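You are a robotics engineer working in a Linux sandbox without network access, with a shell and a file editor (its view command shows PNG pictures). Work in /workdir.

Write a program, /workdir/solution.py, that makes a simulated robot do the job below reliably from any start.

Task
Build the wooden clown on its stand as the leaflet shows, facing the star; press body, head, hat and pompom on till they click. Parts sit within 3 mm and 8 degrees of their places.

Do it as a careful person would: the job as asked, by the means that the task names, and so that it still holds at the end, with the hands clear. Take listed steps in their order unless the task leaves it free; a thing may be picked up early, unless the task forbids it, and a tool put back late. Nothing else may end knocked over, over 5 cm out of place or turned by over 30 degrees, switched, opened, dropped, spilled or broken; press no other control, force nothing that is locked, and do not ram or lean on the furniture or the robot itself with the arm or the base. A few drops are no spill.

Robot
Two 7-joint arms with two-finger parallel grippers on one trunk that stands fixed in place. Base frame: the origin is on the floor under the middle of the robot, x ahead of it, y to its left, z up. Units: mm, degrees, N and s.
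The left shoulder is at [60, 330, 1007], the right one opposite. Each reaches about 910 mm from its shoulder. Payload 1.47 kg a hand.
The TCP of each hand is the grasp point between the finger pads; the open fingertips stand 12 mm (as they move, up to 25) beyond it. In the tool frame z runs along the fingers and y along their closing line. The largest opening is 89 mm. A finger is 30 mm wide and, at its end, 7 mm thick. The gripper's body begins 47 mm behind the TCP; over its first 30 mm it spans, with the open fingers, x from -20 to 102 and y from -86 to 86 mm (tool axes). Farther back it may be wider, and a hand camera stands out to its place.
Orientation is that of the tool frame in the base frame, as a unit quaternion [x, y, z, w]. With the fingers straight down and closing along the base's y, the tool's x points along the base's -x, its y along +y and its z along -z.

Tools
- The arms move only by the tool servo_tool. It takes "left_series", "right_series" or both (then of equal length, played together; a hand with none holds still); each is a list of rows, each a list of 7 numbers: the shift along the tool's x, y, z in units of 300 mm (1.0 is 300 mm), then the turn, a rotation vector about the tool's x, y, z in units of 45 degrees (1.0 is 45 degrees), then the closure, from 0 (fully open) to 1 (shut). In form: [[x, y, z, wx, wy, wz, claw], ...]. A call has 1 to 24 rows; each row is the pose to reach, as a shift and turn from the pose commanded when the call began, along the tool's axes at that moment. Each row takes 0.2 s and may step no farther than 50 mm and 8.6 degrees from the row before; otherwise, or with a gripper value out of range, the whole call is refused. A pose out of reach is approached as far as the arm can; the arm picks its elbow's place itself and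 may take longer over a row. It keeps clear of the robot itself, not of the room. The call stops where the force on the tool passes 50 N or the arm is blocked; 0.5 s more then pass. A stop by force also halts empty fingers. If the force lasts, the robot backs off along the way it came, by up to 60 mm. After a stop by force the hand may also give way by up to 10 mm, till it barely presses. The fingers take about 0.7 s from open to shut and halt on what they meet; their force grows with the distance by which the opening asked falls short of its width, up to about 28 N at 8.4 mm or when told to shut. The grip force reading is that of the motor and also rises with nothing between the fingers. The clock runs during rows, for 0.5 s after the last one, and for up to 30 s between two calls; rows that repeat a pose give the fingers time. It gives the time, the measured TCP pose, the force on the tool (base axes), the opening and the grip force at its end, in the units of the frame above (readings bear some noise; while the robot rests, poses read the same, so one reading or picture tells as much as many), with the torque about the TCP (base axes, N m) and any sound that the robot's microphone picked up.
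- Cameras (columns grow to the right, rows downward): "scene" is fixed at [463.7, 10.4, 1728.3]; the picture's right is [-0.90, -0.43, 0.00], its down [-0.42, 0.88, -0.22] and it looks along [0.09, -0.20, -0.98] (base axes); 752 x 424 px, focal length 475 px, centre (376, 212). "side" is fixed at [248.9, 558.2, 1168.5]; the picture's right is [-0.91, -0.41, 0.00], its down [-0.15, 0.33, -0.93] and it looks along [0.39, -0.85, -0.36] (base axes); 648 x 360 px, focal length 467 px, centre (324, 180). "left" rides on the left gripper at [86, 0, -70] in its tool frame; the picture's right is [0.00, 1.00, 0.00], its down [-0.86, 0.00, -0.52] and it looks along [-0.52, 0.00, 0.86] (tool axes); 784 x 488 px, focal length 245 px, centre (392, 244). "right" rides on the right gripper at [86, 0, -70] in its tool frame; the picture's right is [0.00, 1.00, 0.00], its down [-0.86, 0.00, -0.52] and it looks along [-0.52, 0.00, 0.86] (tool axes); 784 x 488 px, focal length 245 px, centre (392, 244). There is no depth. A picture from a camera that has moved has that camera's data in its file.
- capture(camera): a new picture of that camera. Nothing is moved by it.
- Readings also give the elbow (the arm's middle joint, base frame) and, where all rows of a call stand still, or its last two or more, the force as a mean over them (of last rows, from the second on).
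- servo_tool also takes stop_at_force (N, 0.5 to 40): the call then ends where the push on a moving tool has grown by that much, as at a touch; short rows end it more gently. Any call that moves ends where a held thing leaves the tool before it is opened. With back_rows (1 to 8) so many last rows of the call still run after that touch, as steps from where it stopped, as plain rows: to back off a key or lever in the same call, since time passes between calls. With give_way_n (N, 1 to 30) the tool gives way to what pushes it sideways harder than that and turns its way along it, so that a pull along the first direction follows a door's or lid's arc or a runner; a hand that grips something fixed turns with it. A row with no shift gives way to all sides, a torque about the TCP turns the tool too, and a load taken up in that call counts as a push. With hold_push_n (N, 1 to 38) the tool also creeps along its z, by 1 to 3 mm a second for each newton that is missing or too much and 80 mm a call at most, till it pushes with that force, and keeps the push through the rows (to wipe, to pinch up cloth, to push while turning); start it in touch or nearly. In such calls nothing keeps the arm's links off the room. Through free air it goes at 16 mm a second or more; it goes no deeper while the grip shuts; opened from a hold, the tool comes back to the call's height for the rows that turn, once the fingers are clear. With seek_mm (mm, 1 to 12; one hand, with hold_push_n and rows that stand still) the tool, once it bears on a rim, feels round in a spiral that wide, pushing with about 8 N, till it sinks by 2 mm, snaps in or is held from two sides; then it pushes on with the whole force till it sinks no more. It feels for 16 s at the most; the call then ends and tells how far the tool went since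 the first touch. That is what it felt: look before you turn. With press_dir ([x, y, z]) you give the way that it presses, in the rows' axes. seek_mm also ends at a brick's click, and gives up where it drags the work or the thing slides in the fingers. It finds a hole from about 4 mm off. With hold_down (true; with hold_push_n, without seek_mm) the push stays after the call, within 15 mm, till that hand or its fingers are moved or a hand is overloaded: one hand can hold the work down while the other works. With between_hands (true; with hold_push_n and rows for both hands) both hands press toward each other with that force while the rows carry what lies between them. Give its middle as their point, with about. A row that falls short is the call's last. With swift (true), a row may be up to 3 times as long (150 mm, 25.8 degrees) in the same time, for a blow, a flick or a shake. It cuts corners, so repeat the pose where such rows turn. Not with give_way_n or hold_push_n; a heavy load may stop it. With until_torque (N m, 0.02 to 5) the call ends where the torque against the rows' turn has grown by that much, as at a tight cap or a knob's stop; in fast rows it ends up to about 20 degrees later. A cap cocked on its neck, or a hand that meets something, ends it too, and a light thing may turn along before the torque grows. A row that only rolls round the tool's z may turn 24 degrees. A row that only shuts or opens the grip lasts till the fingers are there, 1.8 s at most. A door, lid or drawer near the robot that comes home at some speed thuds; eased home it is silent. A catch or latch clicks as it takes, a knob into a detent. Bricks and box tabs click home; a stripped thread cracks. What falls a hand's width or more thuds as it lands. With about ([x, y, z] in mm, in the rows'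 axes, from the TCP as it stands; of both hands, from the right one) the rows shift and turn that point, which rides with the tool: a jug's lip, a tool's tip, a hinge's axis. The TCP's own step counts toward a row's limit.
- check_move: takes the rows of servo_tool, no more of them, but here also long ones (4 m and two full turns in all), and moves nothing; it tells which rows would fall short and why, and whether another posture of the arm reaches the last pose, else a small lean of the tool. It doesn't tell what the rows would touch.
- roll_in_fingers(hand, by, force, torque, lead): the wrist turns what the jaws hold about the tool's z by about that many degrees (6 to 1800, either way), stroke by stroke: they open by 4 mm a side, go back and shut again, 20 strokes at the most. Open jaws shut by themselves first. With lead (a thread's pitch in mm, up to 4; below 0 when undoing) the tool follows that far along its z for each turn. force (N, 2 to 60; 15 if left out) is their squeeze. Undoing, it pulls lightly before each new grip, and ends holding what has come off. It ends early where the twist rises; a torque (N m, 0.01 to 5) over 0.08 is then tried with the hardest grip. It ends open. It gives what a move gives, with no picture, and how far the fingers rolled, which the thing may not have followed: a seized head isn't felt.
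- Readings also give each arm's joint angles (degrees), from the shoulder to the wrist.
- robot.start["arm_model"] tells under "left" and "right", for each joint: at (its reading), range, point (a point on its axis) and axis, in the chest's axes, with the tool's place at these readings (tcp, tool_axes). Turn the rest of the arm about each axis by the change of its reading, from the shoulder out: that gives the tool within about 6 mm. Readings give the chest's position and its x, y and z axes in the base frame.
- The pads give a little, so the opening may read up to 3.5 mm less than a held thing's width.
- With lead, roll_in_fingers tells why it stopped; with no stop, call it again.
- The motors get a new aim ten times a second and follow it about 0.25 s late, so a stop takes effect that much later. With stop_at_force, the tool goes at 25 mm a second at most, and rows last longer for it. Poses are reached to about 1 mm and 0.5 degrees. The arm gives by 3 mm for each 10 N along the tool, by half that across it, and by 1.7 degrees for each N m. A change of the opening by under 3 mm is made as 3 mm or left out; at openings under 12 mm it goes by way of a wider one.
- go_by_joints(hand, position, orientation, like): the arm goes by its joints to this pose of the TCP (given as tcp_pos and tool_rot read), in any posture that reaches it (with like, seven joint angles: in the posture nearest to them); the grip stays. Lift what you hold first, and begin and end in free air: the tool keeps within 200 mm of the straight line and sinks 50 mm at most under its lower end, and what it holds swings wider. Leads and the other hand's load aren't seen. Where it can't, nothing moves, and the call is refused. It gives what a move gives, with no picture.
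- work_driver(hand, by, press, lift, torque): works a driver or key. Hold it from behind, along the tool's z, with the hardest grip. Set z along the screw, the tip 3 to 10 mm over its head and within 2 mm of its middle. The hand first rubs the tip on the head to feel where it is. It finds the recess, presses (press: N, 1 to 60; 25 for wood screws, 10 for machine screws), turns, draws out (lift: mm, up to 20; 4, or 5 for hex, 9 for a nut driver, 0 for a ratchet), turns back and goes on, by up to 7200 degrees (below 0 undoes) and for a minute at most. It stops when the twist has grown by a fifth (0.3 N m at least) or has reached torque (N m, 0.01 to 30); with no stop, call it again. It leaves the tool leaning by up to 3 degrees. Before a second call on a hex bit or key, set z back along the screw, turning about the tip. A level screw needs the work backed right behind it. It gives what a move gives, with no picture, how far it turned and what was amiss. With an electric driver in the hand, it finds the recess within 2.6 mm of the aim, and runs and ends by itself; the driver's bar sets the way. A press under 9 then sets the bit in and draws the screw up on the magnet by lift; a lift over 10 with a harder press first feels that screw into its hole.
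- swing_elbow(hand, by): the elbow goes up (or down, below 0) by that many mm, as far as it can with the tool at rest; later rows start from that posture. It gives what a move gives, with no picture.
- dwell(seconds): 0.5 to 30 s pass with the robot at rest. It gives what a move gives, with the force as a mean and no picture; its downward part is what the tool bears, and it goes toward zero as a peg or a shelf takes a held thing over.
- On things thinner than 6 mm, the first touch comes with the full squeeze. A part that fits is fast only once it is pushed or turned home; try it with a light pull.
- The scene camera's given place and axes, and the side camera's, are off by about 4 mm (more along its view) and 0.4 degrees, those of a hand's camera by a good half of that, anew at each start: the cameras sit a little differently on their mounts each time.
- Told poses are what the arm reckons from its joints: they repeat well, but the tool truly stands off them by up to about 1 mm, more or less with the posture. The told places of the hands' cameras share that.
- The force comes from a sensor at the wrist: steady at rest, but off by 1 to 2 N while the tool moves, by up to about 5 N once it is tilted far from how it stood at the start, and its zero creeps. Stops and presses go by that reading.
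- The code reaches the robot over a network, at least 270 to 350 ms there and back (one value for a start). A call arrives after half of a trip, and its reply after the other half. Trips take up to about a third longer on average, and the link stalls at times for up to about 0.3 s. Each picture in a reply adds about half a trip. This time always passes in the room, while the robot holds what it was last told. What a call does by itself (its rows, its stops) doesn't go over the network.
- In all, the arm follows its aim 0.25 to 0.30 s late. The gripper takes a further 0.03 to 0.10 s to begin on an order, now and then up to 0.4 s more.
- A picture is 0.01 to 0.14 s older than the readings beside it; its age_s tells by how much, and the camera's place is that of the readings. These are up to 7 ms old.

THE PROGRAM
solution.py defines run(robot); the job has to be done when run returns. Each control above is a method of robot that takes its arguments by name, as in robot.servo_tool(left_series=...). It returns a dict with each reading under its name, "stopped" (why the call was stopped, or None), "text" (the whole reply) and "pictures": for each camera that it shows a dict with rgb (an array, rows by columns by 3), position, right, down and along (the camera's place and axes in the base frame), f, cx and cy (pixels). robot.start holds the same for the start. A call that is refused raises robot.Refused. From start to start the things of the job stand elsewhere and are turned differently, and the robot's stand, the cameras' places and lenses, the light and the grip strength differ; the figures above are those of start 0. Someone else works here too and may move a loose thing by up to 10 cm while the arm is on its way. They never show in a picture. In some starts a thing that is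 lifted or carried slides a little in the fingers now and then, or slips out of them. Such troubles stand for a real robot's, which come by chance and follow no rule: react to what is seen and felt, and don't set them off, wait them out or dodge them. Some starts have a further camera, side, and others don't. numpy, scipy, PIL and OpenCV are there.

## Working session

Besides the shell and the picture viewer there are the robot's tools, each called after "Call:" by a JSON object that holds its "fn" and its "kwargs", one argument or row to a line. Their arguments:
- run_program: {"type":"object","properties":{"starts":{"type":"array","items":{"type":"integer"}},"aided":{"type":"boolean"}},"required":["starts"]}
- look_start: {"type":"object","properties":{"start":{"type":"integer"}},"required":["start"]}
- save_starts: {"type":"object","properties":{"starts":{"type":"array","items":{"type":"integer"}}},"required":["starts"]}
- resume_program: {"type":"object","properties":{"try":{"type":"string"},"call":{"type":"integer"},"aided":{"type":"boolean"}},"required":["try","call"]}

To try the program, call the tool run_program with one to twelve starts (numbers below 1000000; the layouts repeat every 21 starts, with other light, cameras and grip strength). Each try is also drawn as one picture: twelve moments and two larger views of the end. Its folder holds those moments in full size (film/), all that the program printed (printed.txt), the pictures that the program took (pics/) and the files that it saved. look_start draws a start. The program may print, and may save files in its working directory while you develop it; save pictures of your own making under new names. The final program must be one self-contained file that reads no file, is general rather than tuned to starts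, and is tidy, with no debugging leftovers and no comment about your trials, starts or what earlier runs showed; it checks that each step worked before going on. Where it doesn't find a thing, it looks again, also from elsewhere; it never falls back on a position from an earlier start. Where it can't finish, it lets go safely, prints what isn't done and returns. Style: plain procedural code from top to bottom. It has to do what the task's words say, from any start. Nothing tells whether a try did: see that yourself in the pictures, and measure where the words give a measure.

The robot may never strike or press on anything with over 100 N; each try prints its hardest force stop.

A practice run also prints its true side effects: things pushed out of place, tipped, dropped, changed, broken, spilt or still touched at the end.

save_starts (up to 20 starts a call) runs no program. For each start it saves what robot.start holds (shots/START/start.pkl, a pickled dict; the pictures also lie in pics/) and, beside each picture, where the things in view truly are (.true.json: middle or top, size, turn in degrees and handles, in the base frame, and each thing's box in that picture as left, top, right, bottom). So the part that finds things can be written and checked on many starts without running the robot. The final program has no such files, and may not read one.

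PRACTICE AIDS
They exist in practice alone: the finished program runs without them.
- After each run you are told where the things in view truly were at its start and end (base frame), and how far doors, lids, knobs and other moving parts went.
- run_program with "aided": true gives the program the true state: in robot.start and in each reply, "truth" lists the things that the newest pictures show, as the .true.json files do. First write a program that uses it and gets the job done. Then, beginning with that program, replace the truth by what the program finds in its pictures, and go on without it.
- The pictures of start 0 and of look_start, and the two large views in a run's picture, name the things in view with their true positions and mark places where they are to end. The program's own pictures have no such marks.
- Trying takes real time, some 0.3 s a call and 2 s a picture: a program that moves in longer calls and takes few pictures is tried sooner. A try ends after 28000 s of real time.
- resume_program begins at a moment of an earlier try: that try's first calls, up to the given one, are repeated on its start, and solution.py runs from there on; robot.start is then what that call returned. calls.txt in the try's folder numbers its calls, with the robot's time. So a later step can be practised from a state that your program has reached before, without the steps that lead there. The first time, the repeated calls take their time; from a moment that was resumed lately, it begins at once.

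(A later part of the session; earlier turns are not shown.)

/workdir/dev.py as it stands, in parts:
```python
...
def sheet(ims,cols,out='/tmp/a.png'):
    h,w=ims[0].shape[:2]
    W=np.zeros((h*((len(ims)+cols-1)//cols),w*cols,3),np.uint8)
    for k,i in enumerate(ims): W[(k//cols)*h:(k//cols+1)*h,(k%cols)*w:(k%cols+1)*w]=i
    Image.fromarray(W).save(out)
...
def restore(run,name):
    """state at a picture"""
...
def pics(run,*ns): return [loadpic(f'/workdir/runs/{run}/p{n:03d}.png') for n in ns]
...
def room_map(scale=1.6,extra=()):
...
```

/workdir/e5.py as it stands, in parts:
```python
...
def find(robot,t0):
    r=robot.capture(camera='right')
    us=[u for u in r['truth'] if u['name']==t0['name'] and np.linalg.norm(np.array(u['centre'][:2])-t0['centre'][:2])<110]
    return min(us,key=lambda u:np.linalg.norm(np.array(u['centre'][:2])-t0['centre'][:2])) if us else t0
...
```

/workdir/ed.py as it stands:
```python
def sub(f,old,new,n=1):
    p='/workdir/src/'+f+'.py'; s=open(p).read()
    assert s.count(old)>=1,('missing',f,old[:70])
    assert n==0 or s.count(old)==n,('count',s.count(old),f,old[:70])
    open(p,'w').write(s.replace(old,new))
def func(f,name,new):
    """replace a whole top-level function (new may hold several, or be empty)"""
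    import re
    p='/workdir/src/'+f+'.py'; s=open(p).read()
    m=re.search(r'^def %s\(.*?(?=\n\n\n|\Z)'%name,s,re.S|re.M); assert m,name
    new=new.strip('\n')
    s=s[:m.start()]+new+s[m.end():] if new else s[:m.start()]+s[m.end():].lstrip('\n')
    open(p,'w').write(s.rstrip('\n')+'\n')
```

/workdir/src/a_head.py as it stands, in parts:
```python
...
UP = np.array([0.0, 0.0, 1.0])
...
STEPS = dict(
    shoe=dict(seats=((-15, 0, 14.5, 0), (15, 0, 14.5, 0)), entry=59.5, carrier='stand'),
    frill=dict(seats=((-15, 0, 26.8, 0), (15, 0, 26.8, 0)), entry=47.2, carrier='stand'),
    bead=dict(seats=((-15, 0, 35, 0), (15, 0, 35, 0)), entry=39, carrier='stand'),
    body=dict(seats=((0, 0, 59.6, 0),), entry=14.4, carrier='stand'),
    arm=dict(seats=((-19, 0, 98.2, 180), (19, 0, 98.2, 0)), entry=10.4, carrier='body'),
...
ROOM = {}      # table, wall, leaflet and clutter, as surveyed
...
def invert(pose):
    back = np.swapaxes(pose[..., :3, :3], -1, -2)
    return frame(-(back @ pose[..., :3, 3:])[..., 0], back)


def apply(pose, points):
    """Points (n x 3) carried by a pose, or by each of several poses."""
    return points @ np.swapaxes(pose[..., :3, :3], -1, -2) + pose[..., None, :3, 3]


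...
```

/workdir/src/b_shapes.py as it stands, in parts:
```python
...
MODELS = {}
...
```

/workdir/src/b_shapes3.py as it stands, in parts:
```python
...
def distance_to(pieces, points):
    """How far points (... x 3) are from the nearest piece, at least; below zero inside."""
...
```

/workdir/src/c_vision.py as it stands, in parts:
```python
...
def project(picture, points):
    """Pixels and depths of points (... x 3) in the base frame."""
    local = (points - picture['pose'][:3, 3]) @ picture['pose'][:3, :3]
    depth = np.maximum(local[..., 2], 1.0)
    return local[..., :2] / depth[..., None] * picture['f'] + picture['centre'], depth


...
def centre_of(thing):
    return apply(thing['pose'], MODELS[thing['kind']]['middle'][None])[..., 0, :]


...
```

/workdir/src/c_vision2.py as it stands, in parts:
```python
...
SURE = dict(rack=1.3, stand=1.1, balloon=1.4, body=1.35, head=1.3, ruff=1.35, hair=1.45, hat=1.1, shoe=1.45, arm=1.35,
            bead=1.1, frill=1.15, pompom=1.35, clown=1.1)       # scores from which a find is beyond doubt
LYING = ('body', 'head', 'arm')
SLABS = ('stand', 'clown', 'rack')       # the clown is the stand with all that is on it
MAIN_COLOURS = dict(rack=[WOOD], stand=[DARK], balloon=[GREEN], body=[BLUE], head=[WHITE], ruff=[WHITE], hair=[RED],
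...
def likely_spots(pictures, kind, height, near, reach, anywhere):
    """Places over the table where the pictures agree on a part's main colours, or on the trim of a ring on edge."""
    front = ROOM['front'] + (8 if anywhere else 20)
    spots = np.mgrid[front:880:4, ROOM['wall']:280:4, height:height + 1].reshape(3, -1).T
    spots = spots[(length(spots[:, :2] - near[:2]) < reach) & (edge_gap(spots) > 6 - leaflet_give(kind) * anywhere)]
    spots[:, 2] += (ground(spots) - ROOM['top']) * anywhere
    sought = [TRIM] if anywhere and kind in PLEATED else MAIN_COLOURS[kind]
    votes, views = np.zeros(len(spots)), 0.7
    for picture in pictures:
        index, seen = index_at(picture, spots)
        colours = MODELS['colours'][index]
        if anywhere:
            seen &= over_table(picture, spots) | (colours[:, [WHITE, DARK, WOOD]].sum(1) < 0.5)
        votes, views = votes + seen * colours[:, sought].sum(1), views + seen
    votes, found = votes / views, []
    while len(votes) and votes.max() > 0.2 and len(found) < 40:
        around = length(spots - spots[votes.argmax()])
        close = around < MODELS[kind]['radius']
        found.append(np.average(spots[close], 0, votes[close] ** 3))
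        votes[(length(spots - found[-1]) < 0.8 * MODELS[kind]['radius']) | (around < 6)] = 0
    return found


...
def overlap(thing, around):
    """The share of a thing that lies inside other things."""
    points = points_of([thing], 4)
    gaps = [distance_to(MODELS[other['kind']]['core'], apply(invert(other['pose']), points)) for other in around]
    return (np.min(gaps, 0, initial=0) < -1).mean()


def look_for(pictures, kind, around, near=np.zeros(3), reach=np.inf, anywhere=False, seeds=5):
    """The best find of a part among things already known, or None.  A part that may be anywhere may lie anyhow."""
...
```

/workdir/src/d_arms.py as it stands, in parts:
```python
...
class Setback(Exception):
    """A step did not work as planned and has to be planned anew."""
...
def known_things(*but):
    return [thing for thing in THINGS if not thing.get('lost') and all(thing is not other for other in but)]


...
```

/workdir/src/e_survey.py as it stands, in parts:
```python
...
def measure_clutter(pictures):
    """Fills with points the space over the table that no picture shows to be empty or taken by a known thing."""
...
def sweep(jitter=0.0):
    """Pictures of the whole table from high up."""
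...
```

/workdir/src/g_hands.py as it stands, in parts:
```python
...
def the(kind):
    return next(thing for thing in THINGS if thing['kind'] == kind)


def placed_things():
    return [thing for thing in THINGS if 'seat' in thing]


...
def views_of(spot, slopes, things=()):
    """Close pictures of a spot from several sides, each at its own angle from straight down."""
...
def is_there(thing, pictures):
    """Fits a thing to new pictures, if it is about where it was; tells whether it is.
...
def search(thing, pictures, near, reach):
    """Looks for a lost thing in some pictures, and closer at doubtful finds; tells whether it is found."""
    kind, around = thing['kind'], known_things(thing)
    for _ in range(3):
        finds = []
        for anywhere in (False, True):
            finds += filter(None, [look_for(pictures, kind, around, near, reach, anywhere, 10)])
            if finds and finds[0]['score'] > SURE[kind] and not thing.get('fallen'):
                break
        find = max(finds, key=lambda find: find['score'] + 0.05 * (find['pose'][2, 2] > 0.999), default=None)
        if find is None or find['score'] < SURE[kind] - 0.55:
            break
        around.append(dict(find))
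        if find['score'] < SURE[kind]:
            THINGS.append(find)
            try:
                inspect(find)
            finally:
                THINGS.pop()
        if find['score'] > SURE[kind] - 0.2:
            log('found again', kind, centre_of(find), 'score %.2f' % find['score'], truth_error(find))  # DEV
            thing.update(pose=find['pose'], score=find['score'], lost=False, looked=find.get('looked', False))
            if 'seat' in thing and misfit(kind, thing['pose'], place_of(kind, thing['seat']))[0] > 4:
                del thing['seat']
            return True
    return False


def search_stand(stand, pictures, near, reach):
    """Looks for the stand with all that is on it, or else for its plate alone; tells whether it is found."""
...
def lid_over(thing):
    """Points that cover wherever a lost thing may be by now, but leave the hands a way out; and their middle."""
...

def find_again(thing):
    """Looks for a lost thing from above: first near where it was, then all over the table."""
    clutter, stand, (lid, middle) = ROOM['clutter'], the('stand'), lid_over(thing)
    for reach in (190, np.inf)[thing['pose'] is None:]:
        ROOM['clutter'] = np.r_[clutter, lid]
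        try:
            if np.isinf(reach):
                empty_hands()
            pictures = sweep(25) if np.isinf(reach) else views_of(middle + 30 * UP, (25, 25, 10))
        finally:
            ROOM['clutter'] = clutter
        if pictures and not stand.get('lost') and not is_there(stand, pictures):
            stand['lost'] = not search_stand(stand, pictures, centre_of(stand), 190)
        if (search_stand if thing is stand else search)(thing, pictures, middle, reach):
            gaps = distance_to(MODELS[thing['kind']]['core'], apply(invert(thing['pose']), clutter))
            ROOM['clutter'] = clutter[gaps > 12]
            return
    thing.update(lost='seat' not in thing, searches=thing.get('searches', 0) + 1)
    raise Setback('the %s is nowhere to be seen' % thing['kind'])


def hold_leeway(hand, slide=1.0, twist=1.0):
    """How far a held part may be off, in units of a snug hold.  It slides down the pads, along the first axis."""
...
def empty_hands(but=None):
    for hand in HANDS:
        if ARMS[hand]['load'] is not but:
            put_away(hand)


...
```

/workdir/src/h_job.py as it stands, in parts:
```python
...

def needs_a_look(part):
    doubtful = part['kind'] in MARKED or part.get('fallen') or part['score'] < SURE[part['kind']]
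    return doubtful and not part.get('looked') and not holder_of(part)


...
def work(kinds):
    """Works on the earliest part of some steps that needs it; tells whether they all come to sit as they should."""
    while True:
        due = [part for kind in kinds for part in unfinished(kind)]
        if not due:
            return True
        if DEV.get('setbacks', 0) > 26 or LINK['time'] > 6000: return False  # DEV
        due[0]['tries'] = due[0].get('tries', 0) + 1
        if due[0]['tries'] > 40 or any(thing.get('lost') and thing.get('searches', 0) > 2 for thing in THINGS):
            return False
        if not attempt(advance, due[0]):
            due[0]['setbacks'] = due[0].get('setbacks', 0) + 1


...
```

```bash
cd /workdir && grep -B3 "is off its peg" runs/041_*/log.txt runs/045_*/log.txt | grep -v picture | cut -c1-200 | head -60; grep "candidate\|inspected\|SETBACK" runs/045_start203/log.txt | awk -F'[][|]' '$2>260 && $2<370' | cut -c1-150
```

```text
runs/045_start193/log.txt-[196|39]   fitted shoe 0.13/273  stand 0.96/513  spread [0.4 0.3 0.3 1.2 1.7 2.2]
runs/045_start193/log.txt-[196|40]   hanging support 0.17 against 0.13 
runs/045_start193/log.txt:[196|40] SEAT shoe side 0.2 height -0.1 tilt 0.6 spin -0.6 is off its peg TRUE 
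--
runs/045_start203/log.txt-[250|67]   fitted shoe 0.10/268  stand 0.94/444  spread [0.4 0.4 0.4 1.4 1.8 2.3]
runs/045_start203/log.txt-[250|67]   hanging support 0.16 against 0.10 
runs/045_start203/log.txt:[250|67] SEAT shoe side 2.8 height 0.1 tilt 0.4 spin 11.9 is off its peg TRUE 
--
runs/045_start203/log.txt-[388|88]   fitted shoe 0.11/251  stand 0.90/432  spread [0.5 0.3 0.3 1.2 1.8 2.7]
runs/045_start203/log.txt-[388|88]   hanging support 0.15 against 0.11 
runs/045_start203/log.txt:[388|88] SEAT shoe side 0.3 height -0.5 tilt 0.6 spin 0.9 is off its peg TRUE 
--
runs/045_start203/log.txt-[560|117]   fitted shoe 0.11/280  stand 0.94/416  spread [0.4 0.3 0.3 1.2 1.8 2.4]
runs/045_start203/log.txt-[560|117]   hanging support 0.13 against 0.11 
runs/045_start203/log.txt:[560|117] SEAT shoe side 0.2 height -0.2 tilt 0.4 spin 1.8 is off its peg TRUE 
--
runs/045_start203/log.txt-[1102|188]   fitted shoe 0.06/218  stand 0.87/517  spread [0.4 0.5 0.6 1.9 1.9 2.4]
runs/045_start203/log.txt-[1102|188]   hanging support 0.09 against 0.06 
runs/045_start203/log.txt:[1102|188] SEAT shoe side 0.5 height -1.1 tilt 0.1 spin 0.6 is off its peg TRUE 
--
runs/045_start203/log.txt-[1123|190]   fitted shoe 0.07/180  stand 0.83/262  spread [0.5 0.5 0.5 1.6 1.9 3.2]
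runs/045_start203/log.txt-[1123|190]   hanging support 0.16 against 0.07 
runs/045_start203/log.txt:[1123|190] SEAT shoe side 0.6 height 0.4 tilt 0.1 spin 0.2 is off its peg TRUE 
--
runs/045_start203/log.txt-[1143|192]   fitted shoe 0.09/247  stand 0.88/375  spread [0.4 0.4 0.4 1.5 1.9 2.1]
runs/045_start203/log.txt-[1143|192]   hanging support 0.09 against 0.09 
runs/045_start203/log.txt:[1143|192] SEAT shoe side 0.9 height -0.2 tilt 0.0 spin 1.8 is off its peg TRUE 
[268|70]   candidate shoe [ 729.1 -188.2  745.8] tilt 0 score 0.35 support 0.47
[268|70]   candidate shoe [ 737.2 -192.   745.8] tilt 0 score 0.45 support 0.50
[268|70]   candidate shoe [ 723.5 -189.2  745.8] tilt 0 score 0.46 support 0.48
[268|70]   candidate shoe [ 721.4 -186.5  745.8] tilt 0 score 0.49 support 0.49
[268|70]   candidate shoe [ 723.5 -190.2  745.8] tilt 0 score 0.54 support 0.46
[268|70]   candidate shoe [ 722.  -190.6  745.8] tilt 0 score 0.46 support 0.35
[268|70]   candidate shoe [ 721.5 -186.5  745.8] tilt 0 score 0.55 support 0.50
[268|70]   candidate shoe [ 723.8 -189.8  745.8] tilt 0 score 0.39 support 0.46
[268|70]   candidate shoe [ 737.4 -192.1  745.8] tilt 0 score 0.42 support 0.49
[268|72]   candidate shoe [ 496.9 -129.4  751.2] tilt 60 score 0.35 support 0.17
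[268|72]   candidate shoe [ 495.7 -142.   751.9] tilt 118 score 0.34 support 0.18
[268|72]   candidate shoe [ 496.1 -120.3  755.3] tilt 137 score 0.35 support 0.17
[268|72]   candidate shoe [ 497.  -142.3  750.1] tilt 47 score 0.35 support 0.20
[268|72]   candidate shoe [ 497.4 -119.8  756.7] tilt 137 score 0.36 support 0.17
[268|72]   candidate shoe [ 495.7 -141.8  752.3] tilt 107 score 0.39 support 0.21
[268|72]   candidate shoe [ 499.2 -110.5  753.9] tilt 119 score 0.30 support 0.15
[268|72]   candidate shoe [ 495.5 -117.6  755.2] tilt 140 score 0.34 support 0.16
[268|72]   candidate shoe [ 483.9 -137.4  751.6] tilt 113 score 0.32 support 0.17
[268|72]   candidate shoe [ 503.9 -113.9  762.7] tilt 127 score 0.31 support 0.15
[339|77]   candidate shoe [572.6 275.3 745.8] tilt 0 score 0.94 support 0.49
[339|77]   candidate shoe [572.7 275.3 745.8] tilt 0 score 0.93 support 0.48
[339|77]   candidate shoe [572.6 275.3 745.8] tilt 0 score 0.93 support 0.48
[339|77]   candidate shoe [572.8 274.9 745.7] tilt 0 score 0.90 support 0.49
[339|77]   candidate shoe [572.8 274.9 745.7] tilt 0 score 0.90 support 0.49
[339|77]   candidate shoe [572.8 274.9 745.7] tilt 0 score 0.90 support 0.49
[339|77]   candidate shoe [572.8 274.9 745.7] tilt 0 score 0.90 support 0.49
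[339|77]   candidate shoe [572.9 274.9 745.7] tilt 0 score 0.90 support 0.49
[339|77]   candidate shoe [572.9 274.9 745.7] tilt 0 score 0.89 support 0.49
[339|77]   candidate shoe [572.3 274.2 745.8] tilt 0 score 0.87 support 0.51
[339|81]   candidate shoe [573.8 263.1 764. ] tilt 142 score 1.06 support 0.43
[339|81]   candidate shoe [578.8 263.5 771.6] tilt 142 score 1.07 support 0.46
[339|81]   candidate shoe [572.5 263.  765.1] tilt 146 score 1.03 support 0.44
[339|81]   candidate shoe [575.4 266.5 765. ] tilt 113 score 1.21 support 0.62
[339|81]   candidate shoe [574.9 263.3 764.1] tilt 141 score 1.05 support 0.45
[339|81]   candidate shoe [574.8 263.3 763.8] tilt 141 score 1.05 support 0.44
[339|81]   candidate shoe [ 494.7 -296.5  753.1] tilt 71 score 0.40 support 0.21
[339|81]   candidate shoe [ 493.7 -292.   750.8] tilt 72 score 0.40 support 0.21
[339|81]   candidate shoe [ 498.6 -272.3  756.7] tilt 67 score 0.31 support 0.17
[363|83]   candidate shoe [579.3 262.4 773.4] tilt 49 score 0.71 support 0.27
[363|83]   candidate shoe [581.3 264.9 771.7] tilt 110 score 0.67 support 0.26
[363|83]   candidate shoe [578.9 266.7 746.6] tilt 172 score 0.53 support 0.26
[363|83]   candidate shoe [563.7 262.5 751.4] tilt 21 score 0.51 support 0.27
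[363|83]   candidate shoe [578.8 266.9 746.5] tilt 171 score 0.54 support 0.27
[363|83] inspected shoe score 0.71 
[363|84]   candidate shoe [569.7 273.8 745.8] tilt 0 score 0.70 support 0.60
[363|84]   candidate shoe [571.8 274.4 745.7] tilt 0 score 0.69 support 0.56
[363|84]   candidate shoe [571.4 274.6 745.8] tilt 0 score 0.43 support 0.29
[363|84]   candidate shoe [571.8 274.4 745.7] tilt 0 score 0.69 support 0.56
[363|84]   candidate shoe [572.  274.4 745.8] tilt 0 score 0.57 support 0.53
[363|84]   candidate shoe [572.1 274.4 745.8] tilt 0 score 0.54 support 0.51
[363|84]   candidate shoe [569.8 273.8 745.8] tilt 0 score 0.72 support 0.61
[363|84]   candidate shoe [569.7 273.9 745.8] tilt 0 score 0.57 support 0.56
[363|87]   candidate shoe [571.7 265.1 758.3] tilt 74 score 0.52 support 0.63
[363|87]   candidate shoe [570.8 271.  760.6] tilt 129 score 0.58 support 0.56
[363|87]   candidate shoe [573.6 268.2 762.7] tilt 131 score 0.45 support 0.53
[363|87]   candidate shoe [575.  266.6 756.8] tilt 66 score 0.64 support 0.65
[363|87]   candidate shoe [ 495.6 -275.9  751.9] tilt 73 score 0.38 support 0.21
[363|87]   candidate shoe [ 480.5 -306.8  751.7] tilt 133 score 0.33 support 0.18
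[363|87]   candidate shoe [ 488.1 -302.6  759. ] tilt 85 score 0.36 support 0.20
[363|87]   candidate shoe [ 496.9 -278.2  754.2] tilt 69 score 0.31 support 0.17
[363|87]   candidate shoe [ 482.9 -150.9  753.1] tilt 85 score 0.26 support 0.15
[363|87] SETBACK the shoe is nowhere to be seen
```

```bash
cd /workdir && cat > t2.py <<'EOF'
from dev import *
ps=pics('045_start203',36,37,38,40)
ims=[]
for p in ps:
    im=p['raw'].copy()
    for P,c in (((709,362,753),(255,0,255)),):
        uv=project(p,np.array(P,float))[0]; cv2.circle(im,(int(uv[0]),int(uv[1])),25,c,1)
    for y in (280,400,500):
        for x in range(490,860,20):
            uv,d=project(p,np.array([x,y,740.]))
            if d>0: cv2.circle(im,(int(uv[0]),int(uv[1])),1,(0,255,0),-1)
    ims.append(im)
sheet(ims,2)
EOF
./py t2.py
```

```text
(no output)
```

View /tmp/a.png

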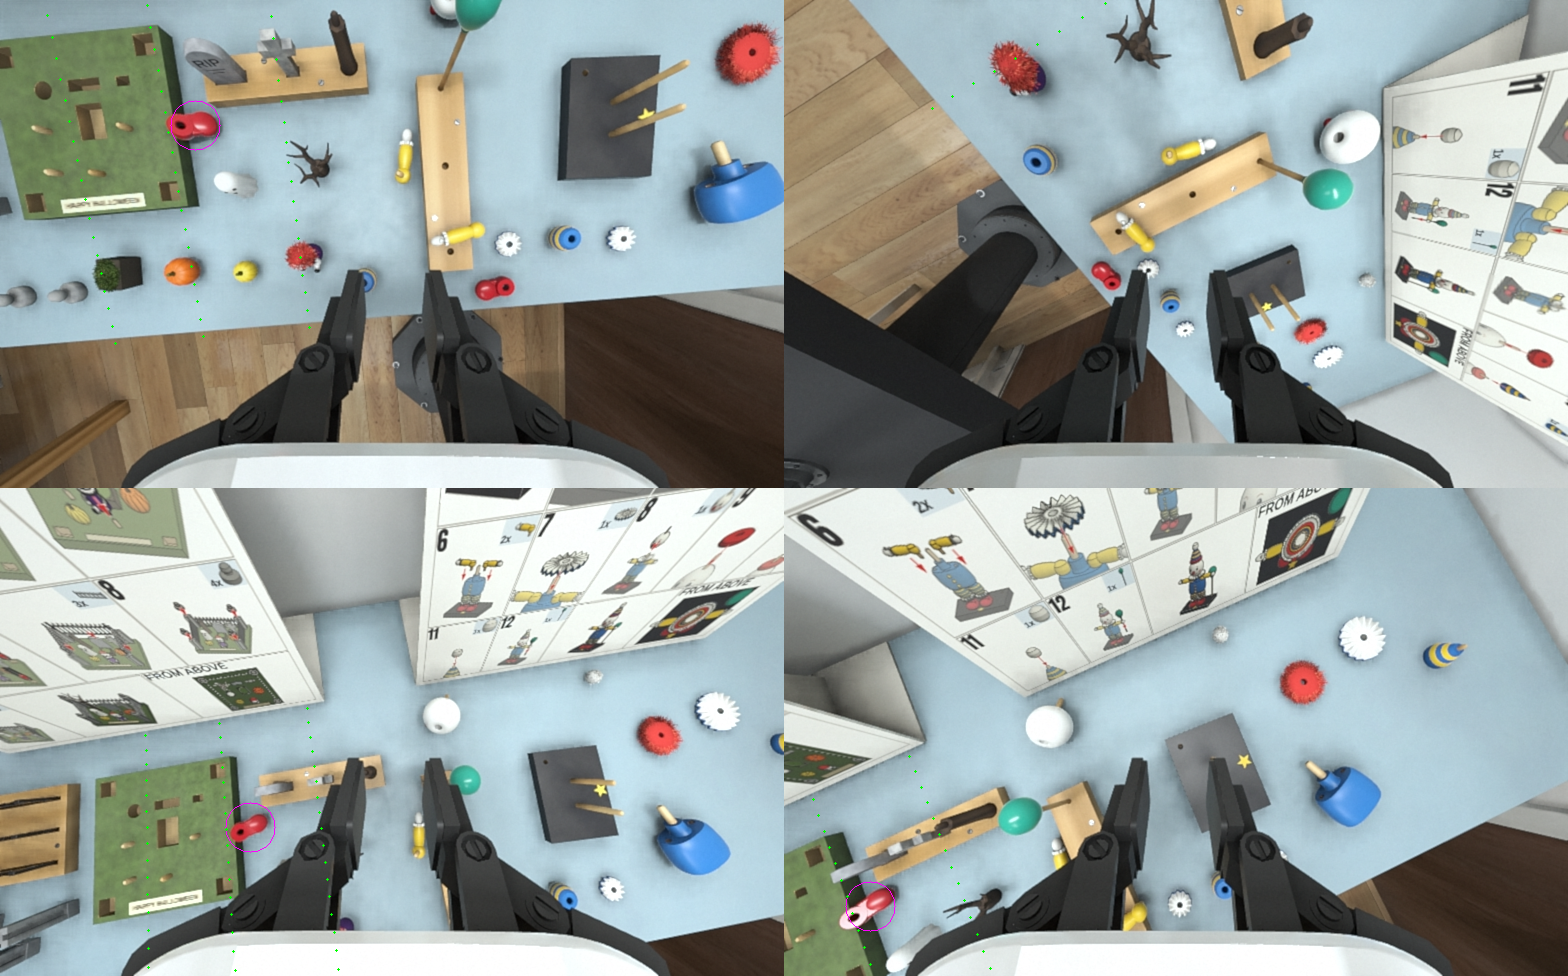

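```bash
cd /workdir && cat x3.py | head -60; echo ......; cat x4.py | head -40; grep -n "280\|:400\|400:" src/*.py | cut -c1-170
```

```text
def run(robot):
    LINK['robot'] = robot
    build_models()
    build_colour_table()
    load_arms(robot.start)
    insist(survey, robot.start)
    part = min([t for t in known_things() if t['kind'] in STEPS and t['kind'] != 'balloon'], key=lambda t: edge_gap(centre_of(t)))
    inspect(part)
    way = np.array([1.0, 0, 0]); own = points_of([part])
    stroke = edge_gap(centre_of(part)) - 2 + (int(robot.start['right_joint angles'][0] * 10) % 5)
    log('== victim', part['kind'], centre_of(part), 'stroke', stroke)
    tools, behind, slight = shoving_tools(own, way, 4000)
    slight[behind == 0] = np.inf
    paths = np.outer(stroke + behind, (0.25, 0.5, 0.75, 1))[..., None] * way
    move = best_stroke(own, obstacles_besides(part), tools, slight, paths, behind == 0)
    log('== stroke', move['cost'], move['path'][-1])
    if not np.isfinite(move['cost']): return
    make_stroke(move, part)
    part.update(misses=1, looked=False, fallen=True)
    log('== now recover')
    for i in range(14):
        if holder_of(part) or part.get('searches', 0) > 2:
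            break
        def step():
            for thing in THINGS:
                if thing.get('lost'):
                    return find_again(thing)
            if needs_a_look(part):
                return inspect(part)
            moves = plan_moves(part, [place_of('stand' if 0 else 'frill', seats_of('frill')[0])], False) if 0 else []
            grips, widths, slight, picks = first_holds(part, obstacles_besides(part))
            hand = min(HANDS, key=lambda hand: picks[hand][0].min())
            log('== pick cost', picks[hand][0].min(), truth_error(part), centre_of(part))
            if np.isfinite(picks[hand][0].min()) and part.get('misses', 0) < 4:
                moves = [move_of('pick', hand, grips, widths, picks[hand], picks[hand][0].argmin())]
            else:
                moves = plan_shove(part, obstacles_besides(part))
            if not moves:
                raise Setback('no hand gets at it')
            carry_out(part, moves)
        if not attempt(step):
            part['setbacks'] = part.get('setbacks', 0) + 1
    print('held by', holder_of(part))
    for hand in HANDS:
        insist(put_away, hand)
......
def truth_of(kind, near):
    shot = LINK['robot'].capture(camera='scene')
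    c = [np.array(t['centre'], float) for t in shot['truth'] if KIND.get(t['name']) == kind]
    return 0, min(c, key=lambda p: length(p - near), default=None)


def get(part):
    for i in range(8):
        if holder_of(part) or part.get('searches', 0) > 0:
            break
        def step():
            for thing in THINGS:
                if thing.get('lost') and thing.get('searches', 0) == 0:
                    return find_again(thing)
            if needs_a_look(part):
                return inspect(part)
            grips, widths, slight, picks = first_holds(part, obstacles_besides(part))
            hand = min(HANDS, key=lambda hand: picks[hand][0].min())
            if not np.isfinite(picks[hand][0].min()):
                part['searches'] = 1
                raise Setback('no hand gets at it')
            carry_out(part, [move_of('pick', hand, grips, widths, picks[hand], picks[hand][0].argmin())])
        attempt(step)
    return holder_of(part)


def drop(part, hand, speed, height):
    arm = ARMS[hand]
    low = obstacles_besides(part)
    flat = KDTree(low[:, :2])
    best = None
    for _ in range(3000):
        spot = np.r_[RNG.uniform((560, -380), (720, 20)), ROOM['top'] + height]
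        way = turn('Z', RNG.uniform(0, 360))[:, 0]
        line = spot + np.arange(-20, 300, 10)[:, None] * way
        ok = (flat.query(line[:, :2])[0] > 35) & (line[:, 0] > ROOM['front'] + 30) & (edge_gap(line) > 30)
        run_ = np.minimum.accumulate(ok).sum()
        if best is None or run_ > best[0] - 3:
            for _ in range(3):
                axes = aim(RNG.uniform(-40, 40), RNG.uniform(0, 30), RNG.choice([0, 180]))
src/a_log.py:6:def remarks(reply): return ' | '.join(l for l in reply['text'].split('\n') if not l.startswith(('left_', 'right_', 'chest', 'time', 'truth')))[:400]  # DEV
src/c_vision2.py:87:    spots = np.mgrid[front:880:4, ROOM['wall']:280:4, height:height + 1].reshape(3, -1).T
src/e_survey.py:46:    cells = np.moveaxis(np.mgrid[ROOM['front'] + 15:850:4, ROOM['wall'] + 15:400:4, 4:120:4], 0, -1) + ROOM['top'] * UP
src/e_survey.py:172:                clutter=np.mgrid[490:850:25, -600:400:25, 860:861].reshape(3, -1).T)
```

```bash
cd /workdir && sed -n 200,470p src/f_plan.py
```

```text
    rests, others = [np.eye(3)] * (kind not in ('arm', 'balloon')), MODELS[kind]['rests']
    while len(others) and len(rests) < 4:
        close = angle_between(others[:, None, 2], others[:, 2]) < 25
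        common = close.sum(1).argmax()
        if all(angle_between(others[common, 2], rest[2]) > 40 for rest in rests) and not (
                kind in ROUND and any(abs(others[common, 2, 2] - rest[2, 2]) < 0.3 for rest in rests)):
            rests.append(others[common])
        others = others[~close[common]]
    rows, costs, ends, leans = [], [], [], (25, 35) * (kind == 'hat')
    for spot in free_spots(part, 3):
        upright = len(rows)
        for rest, lean in [(rest, 0) for rest in rests] + [(turn('X', lean), lean) for lean in leans]:
            flat = abs(rest[2, 2]) > 0.95
            for yaw in [0] if flat and kind in ROUND else range(0, 360, 30):
                ends.append(upright if lean else len(rows))
                rows.append(alike_poses(kind, set_on_table(kind, turn('Z', yaw) @ rest, spot, 5 * (lean > 0))))
                costs.append(0.0 if flat else 2.0 + lean / 5)
    widest = max(map(len, rows), default=1)
    rows = np.array([np.resize(row, (widest, 4, 4)) for row in rows]).reshape(-1, widest, 4, 4)
    return rows, np.array(costs), np.array(ends, int)


def rate_meetings(grips, widths):
    """For each pair of grips what it costs that both hands hold the part at once."""
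    gaps = np.full((len(grips), len(grips)), -1.0)
    apart = angle_between(grips[:, None, :3, 2], grips[:, :3, 2])
    for width in np.unique(widths):
        for i in np.flatnonzero(widths == width):
            others = np.flatnonzero(apart[i] > 80)
            points = hand_points(width + PLAY)
            points = apply(grips[i], points[(points[:, 2] > -12) | (np.arange(len(points)) % 4 == 0)])
            for other in np.unique(widths[others]):
                same = others[widths[others] == other]
                gaps[i, same] = hand_gap(grips[same], other + PLAY, points, 10)
    gaps = np.minimum(gaps, gaps.T)
    return np.where(gaps > 2.5, 4 * np.maximum(0, 1 - gaps / 9) ** 2 + ((apart - 150) / 60) ** 2, np.inf)


def first_holds(part, obstacles):
    """Grips, their widths, their costs as later grips, and for each hand their rating as the first grip."""
    grips, widths, slight = grips_for(part)
    hand = holder_of(part)
    if hand:
        grips, widths = np.r_[[invert(ARMS[hand]['grip'])], grips], np.r_[ARMS[hand]['width'], widths]
        costs = np.r_[0, np.full(len(slight), np.inf)]
        return grips, widths, np.r_[np.inf, slight], {hand: [costs], OTHER[hand]: [costs + np.inf]}
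    plain, rounds = len(grips), 12 + 4 * min(part.get('setbacks', 0), 4)
    picks = rate_picks(part, alike_poses(part['kind'], part['pose']), grips, widths, slight, obstacles)
    if min(picks[hand][0].min() for hand in HANDS) > 6:
        odd = [np.concatenate(column) for column in zip(*[odd_grips(part) for _ in range(rounds)])]
        more = rate_picks(part, part['pose'][None], *odd, obstacles)
        grips, widths, slight = map(np.concatenate, zip((grips, widths, slight), odd))
        picks = {hand: list(map(np.concatenate, zip(picks[hand], more[hand]))) for hand in HANDS}
    slight[plain:] = np.inf
    return grips, widths, slight, picks


def pick_cost(part, obstacles=None):
    picks = first_holds(part, obstacles_besides(part) if obstacles is None else obstacles)[3]
    return min(rating[0].min() for rating in picks.values())


def rate_picks(part, poses, grips, widths, slight, obstacles):
    """For each hand, how well some grips lift a part from where it lies.  After misses, chance has a say."""
    picks = {}
    for hand in HANDS:
        rated = rate_places(hand, poses[None], grips, widths, obstacles, LIFT)
        costs, places, postures = (column[0] for column in rated)
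        picks[hand] = [costs + slight + part.get('misses', 0) * RNG.random(len(grips)), places, postures]
    return picks


def plan_moves(part, seats, shun_hold=False):
    """The cheapest way that takes a part to a seat, by way of other grips if need be, up to where it is let go.

    A move names an action ('pick', 'pass', 'set down' or 'mount'), the hand, the grip with its
    width and, except for passing, the part's pose and the arm's posture.  If there is no way, the
    part is at most picked up.  A hold that is shunned is changed before the part is mounted.
    """
    grips, widths, slight, picks = first_holds(part, obstacles_besides(part))
    index = np.flatnonzero(np.isfinite(np.minimum(*[picks[hand][0] for hand in HANDS])))
    if not len(index):
        return []
    for regrip in (False, True):
        if regrip:
            spare = RNG.permutation(np.flatnonzero(np.isfinite(slight)))[:900]
            ranks = [picks[hand][0] for hand in HANDS] + [np.full(len(grips), np.inf) for hand in HANDS]
            for hand, rank in zip(HANDS, ranks[2:]):
                rank[spare] = rate_seats(hand, part, seats, grips[spare], widths[spare])[0] + slight[spare]
            best = [np.argsort(rank + 1.5 * RNG.random(len(rank)))[:min(50, np.isfinite(rank).sum())] for rank in ranks]
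            index = np.unique(np.concatenate(best + [spare[:50]]))
        mounts = {hand: rate_seats(hand, part, seats, grips[index], widths[index]) for hand in HANDS}
        if shun_hold:
            mounts[holder_of(part)][0][0] = np.inf
        ways = {hand: mounts[hand][0][None] for hand in HANDS}
        if regrip:
            places, tolls, ends = resting_places(part)
            rests = {hand: rate_places(hand, places, grips[index], widths[index], obstacles_besides(part), LIFT)
                     for hand in HANDS}
            meetings = rate_meetings(grips[index], widths[index])
            for _ in range(3):
                onward = {hand: ways[hand].min(0) + slight[index] + REGRIP_COST for hand in HANDS}
                from_rest = tolls + np.minimum(*[(rests[hand][0] + onward[hand]).min(1) for hand in HANDS])[ends]
                ways = {hand: np.r_[mounts[hand][0][None], meetings.T + onward[OTHER[hand]][:, None],
                                    rests[hand][0] + from_rest[:, None]] for hand in HANDS}
        totals = np.array([picks[hand][0][index] + ways[hand].min(0) for hand in HANDS])
        if totals.min() < REGRIP_COST + 3 * (not holder_of(part)):
            break
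    if not np.isfinite(totals.min()):
        hand = min(HANDS, key=lambda hand: picks[hand][0].min())
        return [] if holder_of(part) else [move_of('pick', hand, grips, widths, picks[hand], picks[hand][0].argmin())]
    side, i = np.unravel_index(totals.argmin(), totals.shape)
    hand = HANDS[side]
    log('plan', part['kind'], hand, 'total %.1f' % totals.min(), 'first %.1f' % picks[hand][0][index[i]], 'grips', len(grips), len(index))  # DEV
    moves = [] if holder_of(part) else [move_of('pick', hand, grips, widths, picks[hand], index[i])]
    while 0 < ways[hand][:, i].argmin() <= len(index):
        hand, i = OTHER[hand], ways[hand][:, i].argmin() - 1
        moves.append(dict(action='pass', hand=hand, grip=grips[index[i]], width=widths[index[i]]))
    row = ways[hand][:, i].argmin() - 1 - len(index)
    action, rated = ('mount', mounts[hand]) if row < 0 else ('set down', [column[row] for column in rests[hand]])
    return moves + [move_of(action, hand, grips[index], widths[index], rated, i)]


def move_of(action, hand, grips, widths, rated, i):
    return dict(action=action, hand=hand, grip=grips[i], width=widths[i], place=rated[1][i], posture=rated[2][i])


def plan_aside(part):
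    """Moves that take a part out of the way in good time, if the growing clown would hem it in."""
    kind, kinds = part['kind'], list(STEPS)
    earlier = kinds[:kinds.index(kind)]
    clown = [dict(kind=each, pose=the('stand')['pose'] @ seat) for each in earlier + ['arm'] * (kind == 'arm')
             for seat in seats_of(each)]
    coming = points_of(clown + [thing for thing in known_things(part) if thing['kind'] not in earlier])
    coming = np.concatenate([coming, ROOM['clutter']])
    limit = pick_cost(part, coming) - REGRIP_COST
    if limit < 0:
        return []
    obstacles, choices = obstacles_besides(part), []
    grips, widths, _, picks = first_holds(part, obstacles)
    spots = [spot for spot in free_spots(part, 5) if length(spot[:2] - the('stand')['pose'][:2, 3]) > 120]
    axes = turn('Z', np.arange(0, 360, 20.0)) @ part['pose'][:3, :3]
    for hand in HANDS:
        index = np.argsort(picks[hand][0])[:min(40, (picks[hand][0] < limit).sum())]
        for spot in spots if len(index) else []:
            places = set_on_table(kind, axes, spot)[None]
            rated = [column[0] for column in rate_places(hand, places, grips[index], widths[index], obstacles, LIFT)]
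            totals = picks[hand][0][index] + rated[0]
            i = totals.argmin()
            choices.append((totals[i], [move_of('pick', hand, grips, widths, picks[hand], index[i]),
                                        move_of('set down', hand, grips[index], widths[index], rated, i)]))
    cost, moves = min(choices, key=lambda choice: choice[0], default=(np.inf, []))
    log('aside', kind, 'limit %.1f cost %.1f' % (limit, cost))  # DEV
    if np.isfinite(cost):
        return moves
    return [move for move in plan_shove(part, coming) if move['frees'] or np.isinf(limit)] if limit > 3 else []


def poking_axes(count, spread):
    """Tool axes that lean at random within some spread of azimuths, and the corners of the shut pads turned by them."""
    rolls = RNG.choice(4, count) * 90 + RNG.normal(0, 5, count)
    axes = aim(RNG.uniform(-spread, spread, count), RNG.uniform(0, 65, count), rolls)
    return axes, np.concatenate([piece['corners'] for piece in hand_pieces(0)[:2]]) @ np.swapaxes(axes, 1, 2)


def shoving_tools(own, way, count=1500):
    """Poses of the shut fingers for moving a part (its points) some way: behind it, or on it if it is low.

    Also gives how far each is behind the part, and a cost for narrow or glancing pushes.
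    """
    middle, bottom, across = own.mean(0), own[:, 2].min(), np.cross(UP, way)
    crest = own[(own[:, 2] - 0.1 * length((own - middle)[:, :2]) ** 2).argmax()]
    axes, corners = poking_axes(count, 110)
    on_top = RNG.random(count) < 0.5 * (crest[2] - bottom < 18)
    behind, aside = RNG.uniform((5, -12), (25, 12), (count, 2)).T * ~on_top
    rear = middle + np.c_[-behind - ((middle - own) @ way).max(), aside] @ [way, across]
    rear[:, 2] = bottom
    lowest = corners[..., 2:] < corners[..., 2:].min(1, keepdims=True) + 1.5
    tools = frame(np.where(on_top[:, None], crest, rear) + 3 * UP - (corners * lowest).sum(1) / lowest.sum(1), axes)
    costs = np.where(on_top, 3, 5 * (1 - np.abs(axes[:, :, 0] @ across)) + np.abs(aside) / 6)
    return tools, behind, np.where(on_top | (axes[:, :, 2] @ way > -0.5), costs + RNG.random(count), np.inf)


def best_stroke(own, obstacles, tools, slight, paths, on_top):
    """Of some strokes at a part (its points), each from a pose by a row of shifts, the one that a hand makes best."""
    shut, moves = np.zeros(len(tools)), []
    for hand in HANDS:
        costs, postures = rate(hand, tools, shut, np.r_[obstacles, own], 0)
        costs += slight
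        for shifts in np.swapaxes(paths, 0, 1):
            live = np.isfinite(costs)
            costs[live] += rate(hand, shifted(tools, shifts)[live], shut[live], obstacles, 0)[0] / paths.shape[1]
        i = costs.argmin()
        moves.append(dict(action='shove', cost=costs[i], hand=hand, tool=tools[i], posture=postures[i], path=paths[i],
                          on_top=on_top[i]))
    return min(moves, key=lambda move: move['cost'])


def plan_shove(part, coming):
    """The best shove, as a list of one move or none, that frees a hemmed-in part of some coming obstacles."""
    model, start, own = MODELS[part['kind']], part['pose'], points_of([part])
    obstacles, strokes, choices = obstacles_besides(part), np.arange(0, 76, 5.0), []
    near = obstacles[length(obstacles - centre_of(part)) < model['radius'] + 90]
    for way in turn('Z', np.arange(0, 360, 30.0) + heading(the('stand')['pose'][:3, 0]))[:, :, 0]:
        passed = shifted(start, strokes[:, None] * way)
        gaps = distance_to(model['core'], apply(invert(passed), near)).min(1, initial=20)
        ends = own[::10] + strokes[:, None, None] * way
        free = (gaps > min(gaps[0], 2) - 2) & (edge_gap(ends).min(1) > min(25, edge_gap(own).min() - 1))
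        stroke = strokes[np.minimum.accumulate(free & (ends[..., 0].min(1) > ROOM['front'] + 45))].max(initial=0)
        if stroke < 25:
            continue
        tools, behind, slight = shoving_tools(own, way)
        paths = np.outer(stroke + np.maximum(0, behind - 8), (0.25, 0.5, 0.75, 1))[..., None] * way
        move = best_stroke(own, obstacles, tools, slight, paths, behind == 0)
        if np.isfinite(move['cost']):
            pushed = dict(part, pose=shifted(start, stroke * way))
            cost, apart = pick_cost(pushed, coming), length(centre_of(pushed) - centre_of(the('stand')))
            move.update(cost=move['cost'] + 2 * min(15, cost) - apart / 8, frees=np.isfinite(cost))
            choices.append(move)
            log('shove', heading(way).round(), stroke, move['hand'], 'on top' * int(move['on_top']), 'cost %.1f' % move['cost'])  # DEV
    return sorted(choices, key=lambda move: move['cost'])[:1]


def plan_swivel(shoe, place, count=4000):
    """A stroke that pushes the toe of a placed shoe round its peg towards its place, clear of the other shoe."""
    side, toe, own = np.sign(shoe['seat'][0, 3]), MODELS['shoe']['pieces'][1], points_of([shoe])
    spin = side * ((side * misfit('shoe', shoe['pose'], place)[3] + 90) % 360 - 90)
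    if 'goal' in DEV: spin = spin - side * DEV['goal']; place = place @ frame(rotation=turn('Z', side * DEV.pop('goal')))  # DEV
    obstacles = np.r_[obstacles_besides(shoe), own[length((own - place[:3, 3])[:, :2]) < 11]]
    for swing in np.clip(spin, (-60, -30), (60, 30)):
        poses = place @ frame(rotation=turn('Z', spin - np.linspace(0, swing, 5)))
        toes, rim = apply(poses, toe['middle'][None])[:, 0], apply(poses[0], toe['corners'])
        slants, dips = RNG.uniform((abs(swing) / 2 - 60, 0), (60 - abs(swing) / 2, 25), (count, 2)).T
        normals = turn('ZY', heading(toes[-1] - toes[0]) + slants, dips)[:, :, 0]
        axes, corners = poking_axes(count, 180)
        tips = corners[np.arange(count), (corners * normals[:, None]).sum(2).argmax(1)]
        leads = unit(normals * [1, 1, 0])
        tools = frame(rim[(normals @ rim.T).argmin(1)] - tips - 7 * leads, axes)
        paths = 8.5 * leads[:, None] + toes - toes[0]        # a little past the touch, for the play on the peg
        move = best_stroke(own, obstacles, tools, (slants / 30) ** 2 + dips / 20, paths, np.zeros(count, bool))
        log('plan swivel', 'spin %.0f' % spin, swing, move['hand'], 'cost %.1f' % move['cost'], move['tool'][:3, 2], move['tool'][:3, 1], move['path'][0], move['path'][-1])  # DEV
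        if np.isfinite(move['cost']):
            return dict(move, place=poses[-1], whole=swing == spin)
    raise Setback('no hand gets at the shoe in its place')


def plan_touch(part, grips, widths, slight, goal):
    """The best of some grips for taking a placed part where it is, and moving it a little to a goal."""
    lying, obstacles = alike_poses(part['kind'], part['pose'])[None], obstacles_besides(part)
    change, choices = goal @ invert(part['pose']), []
    for hand in HANDS:
        rated = [column[0] for column in rate_places(hand, lying, grips, widths, obstacles, 0)]
        costs = rated[0] + slight + part.get('misses', 0) * RNG.random(len(grips))
        live = np.flatnonzero(np.isfinite(costs))
        costs[live] += rate(hand, change @ rated[1][live] @ grips[live], widths[live], obstacles, 0)[0]
        choices.append((costs.min(), move_of('pick', hand, grips, widths, rated, costs.argmin())))
    cost, move = min(choices, key=lambda choice: choice[0])
    log('plan touch', part['kind'], move['hand'], 'cost %.1f' % cost, 'tilt %.0f' % angle_between((move['place'] @ move['grip'])[:3, 2], -UP))  # DEV
    if not np.isfinite(cost):
        raise Setback('no hand gets at the %s in its place' % part['kind'])
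    return move


def pressing_grips(kind):
    """Grips of the peg on top of a part in which the lowest edges of the fingertips bear on the part."""
    height, width = CLICKING[kind]
    azimuths, tilts, rolls = np.array(np.meshgrid(np.arange(0, 1 if kind in ROUND else 360, 15.0),
                                                  np.arange(10, 51, 10.0), (0.0, 180.0))).reshape(3, -1)
    corners = np.c_[np.where(rolls == 0, -14, 14), 0 * rolls, 0 * rolls + fingertip(width)]
    grips = frame((height + 1.2) * UP, aim(azimuths, tilts, rolls)) @ frame(-corners)
    return grips, np.full(len(grips), width), tilts / 15
```

```bash
cd /workdir && cat > e.py <<'EOF'
from ed import *
sub('c_vision2', """    front = ROOM['front'] + (8 if anywhere else 20)
    spots = np.mgrid[front:880:4, ROOM['wall']:280:4, height:height + 1].reshape(3, -1).T
""", """    front, left = ROOM['front'] + (8 if anywhere else 20), OWN_SIDE if np.isinf(reach) else FAR_SIDE
    spots = np.mgrid[front:880:4, ROOM['wall']:left:4, height:height + 1].reshape(3, -1).T
""")
sub('c_vision2', """LYING = ('body', 'head', 'arm')
""", """OWN_SIDE, FAR_SIDE = 280, 500            # how far to the left the parts are laid out, and how far a stray one is sought
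LYING = ('body', 'head', 'arm')
""")
sub('e_survey', """    cells = np.moveaxis(np.mgrid[ROOM['front'] + 15:850:4, ROOM['wall'] + 15:400:4, 4:120:4], 0, -1) + ROOM['top'] * UP
""", """    cells = np.mgrid[ROOM['front'] + 15:850:4, ROOM['wall'] + 15:FAR_SIDE + 80:4, 4:120:4]
    cells = np.moveaxis(cells, 0, -1) + ROOM['top'] * UP
""")
sub('g_hands', """        if find['score'] > SURE[kind] - 0.2:
""", """        if find['score'] > SURE[kind] - 0.2 and overlap(find, known_things(thing)) < 0.4:
""")
func('g_hands', 'find_again', '''
def find_again(thing):
    """Looks for a lost thing from above: near where it was, then among all the parts, then beyond them."""
    clutter, stand, (lid, middle) = ROOM['clutter'], the('stand'), lid_over(thing)
    beyond = np.array([(ROOM['front'] + ROOM['leaflet'][1][-1]) / 2, (OWN_SIDE + FAR_SIDE) / 2, ROOM['top'] + 45])
    for near, reach in ((middle, 190), (middle, np.inf), (beyond, 210))[thing['pose'] is None:]:
        ROOM['clutter'] = np.r_[clutter, lid]
        try:
            if np.isinf(reach):
                empty_hands()
            pictures = sweep(25) if np.isinf(reach) else views_of(near + 30 * UP, (25, 25, 10))
        finally:
            ROOM['clutter'] = clutter
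        if pictures and not stand.get('lost') and not is_there(stand, pictures):
            stand['lost'] = not search_stand(stand, pictures, centre_of(stand), 190)
        if (search_stand if thing is stand else search)(thing, pictures, near, reach):
            gaps = distance_to(MODELS[thing['kind']]['core'], apply(invert(thing['pose']), clutter))
            ROOM['clutter'] = clutter[gaps > 12]
            return
    thing.update(lost='seat' not in thing, searches=thing.get('searches', 0) + 1)
    raise Setback('the %s is nowhere to be seen' % thing['kind'])
''')
sub('h_job', """        if not due:
            return True
""", """        if not due:
            return not any(part['fault'] == 'is off its peg' and part.get('support', 1) < 0.25 for part in placed_things())
""")
EOF
./py e.py && sed -n 1,140p src/c_vision.py | head -5 && grep -n "def fit" -A75 src/c_vision.py | grep -n "support\|shown"
```

```text
# ---------------------------------------------------------------- pictures and colours

CAMERA_MOUNT = frame((85.6, 0, -70.4), turn('YZ', -31, 90))
MOUNT_DOUBT = np.repeat([2.5, 0.2], 3)
PLACE_DOUBT = 0.3      # how far a hand may be off its told place, from one posture to the next
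7:221-    fitted too.  Each thing gets 'shown', how many points of its outline are in view, and
8:222-    'support', the share of them that was found.
48:262-                thing.update(support=0.0, shown=0)
69:283-            thing['shown'] = (owner == t).sum()
70:284-            thing['support'] = found[owner == t].sum() / (thing['shown'] + 5)
```

```bash
cd /workdir && cat > e.py <<'EOF'
from ed import *
sub('h_job', """            return not any(part['fault'] == 'is off its peg' and part.get('support', 1) < 0.25 for part in placed_things())
""", """            return not any(map(is_gone, placed_things()))
""")
sub('h_job', """def needs_a_look(part):
""", '''def is_gone(part):
    """Whether the last look at a placed part showed its peg to be plainly bare."""
    return part['fault'] == 'is off its peg' and part['support'] < 0.25


def needs_a_look(part):
''')
EOF
./py e.py && cat > t2.py <<'EOF'
from dev import *
import io
run='045_start203'
ps=pics(run,*range(30,42))
s=restore(run,'p041')
t=time.time(); measure_clutter(ps); print('clutter',len(ROOM['clutter']),time.time()-t)
Image.fromarray(room_map()).save('/tmp/b.png')
c=ROOM['clutter']
for y in range(200,600,40):
    m=(c[:,1]>y)&(c[:,1]<=y+40); print(y,m.sum(),c[m,2].max()-740 if m.any() else 0, np.percentile(c[m,2],90)-740 if m.any() else 0)
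beyond = np.array([(ROOM['front'] + ROOM['leaflet'][1][-1]) / 2, (OWN_SIDE + FAR_SIDE) / 2, ROOM['top'] + 45])
DEV['out']=io.StringIO()
for kind in STEPS:
    for anywhere in (False,True):
        f=look_for(ps,kind,known_things(),beyond,210,anywhere,10)
        print(kind,anywhere,None if f is None else (centre_of(f).round(),round(f['score'],2),'sure',SURE[kind]))
EOF
./py t2.py
```

```text
clutter 6860 0.7398221492767334
200 539 96.0 72.0
240 931 100.0 72.0
280 561 88.0 72.0
320 899 116.0 84.0
360 1192 116.0 104.0
400 771 116.0 112.0
440 810 116.0 96.0
480 602 68.0 60.0
520 438 36.0 32.0
560 0 0 0
shoe False (array([712., 367., 746.]), np.float64(1.28), 'sure', 1.45)
shoe True (array([709., 364., 754.]), np.float64(1.73), 'sure', 1.45)
frill False (array([650., 337., 744.]), np.float64(0.75), 'sure', 1.15)
frill True (array([643., 446., 751.]), np.float64(1.16), 'sure', 1.15)
bead False (array([560., 333., 752.]), np.float64(0.71), 'sure', 1.1)
bead True (array([738., 325., 753.]), np.float64(0.53), 'sure', 1.1)
body False None
body True None
arm False (array([639., 420., 753.]), np.float64(0.7), 'sure', 1.35)
arm True (array([641., 414., 752.]), np.float64(0.78), 'sure', 1.35)
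ruff False (array([749., 328., 744.]), np.float64(0.44), 'sure', 1.35)
ruff True (array([642., 446., 767.]), np.float64(1.1), 'sure', 1.35)
head False (array([850., 391., 764.]), np.float64(0.44), 'sure', 1.3)
head True (array([752., 278., 763.]), np.float64(0.41), 'sure', 1.3)
hair False (array([713., 381., 744.]), np.float64(0.58), 'sure', 1.45)
hair True (array([571., 272., 758.]), np.float64(0.86), 'sure', 1.45)
hat False (array([566., 404., 750.]), np.float64(0.58), 'sure', 1.1)
hat True (array([566., 402., 753.]), np.float64(0.64), 'sure', 1.1)
pompom False (array([654., 344., 747.]), np.float64(1.16), 'sure', 1.35)
pompom True (array([652., 341., 752.]), np.float64(1.39), 'sure', 1.35)
balloon False (array([714., 423., 823.]), np.float64(0.56), 'sure', 1.4)
balloon True (array([643., 504., 754.]), np.float64(0.76), 'sure', 1.4)
```

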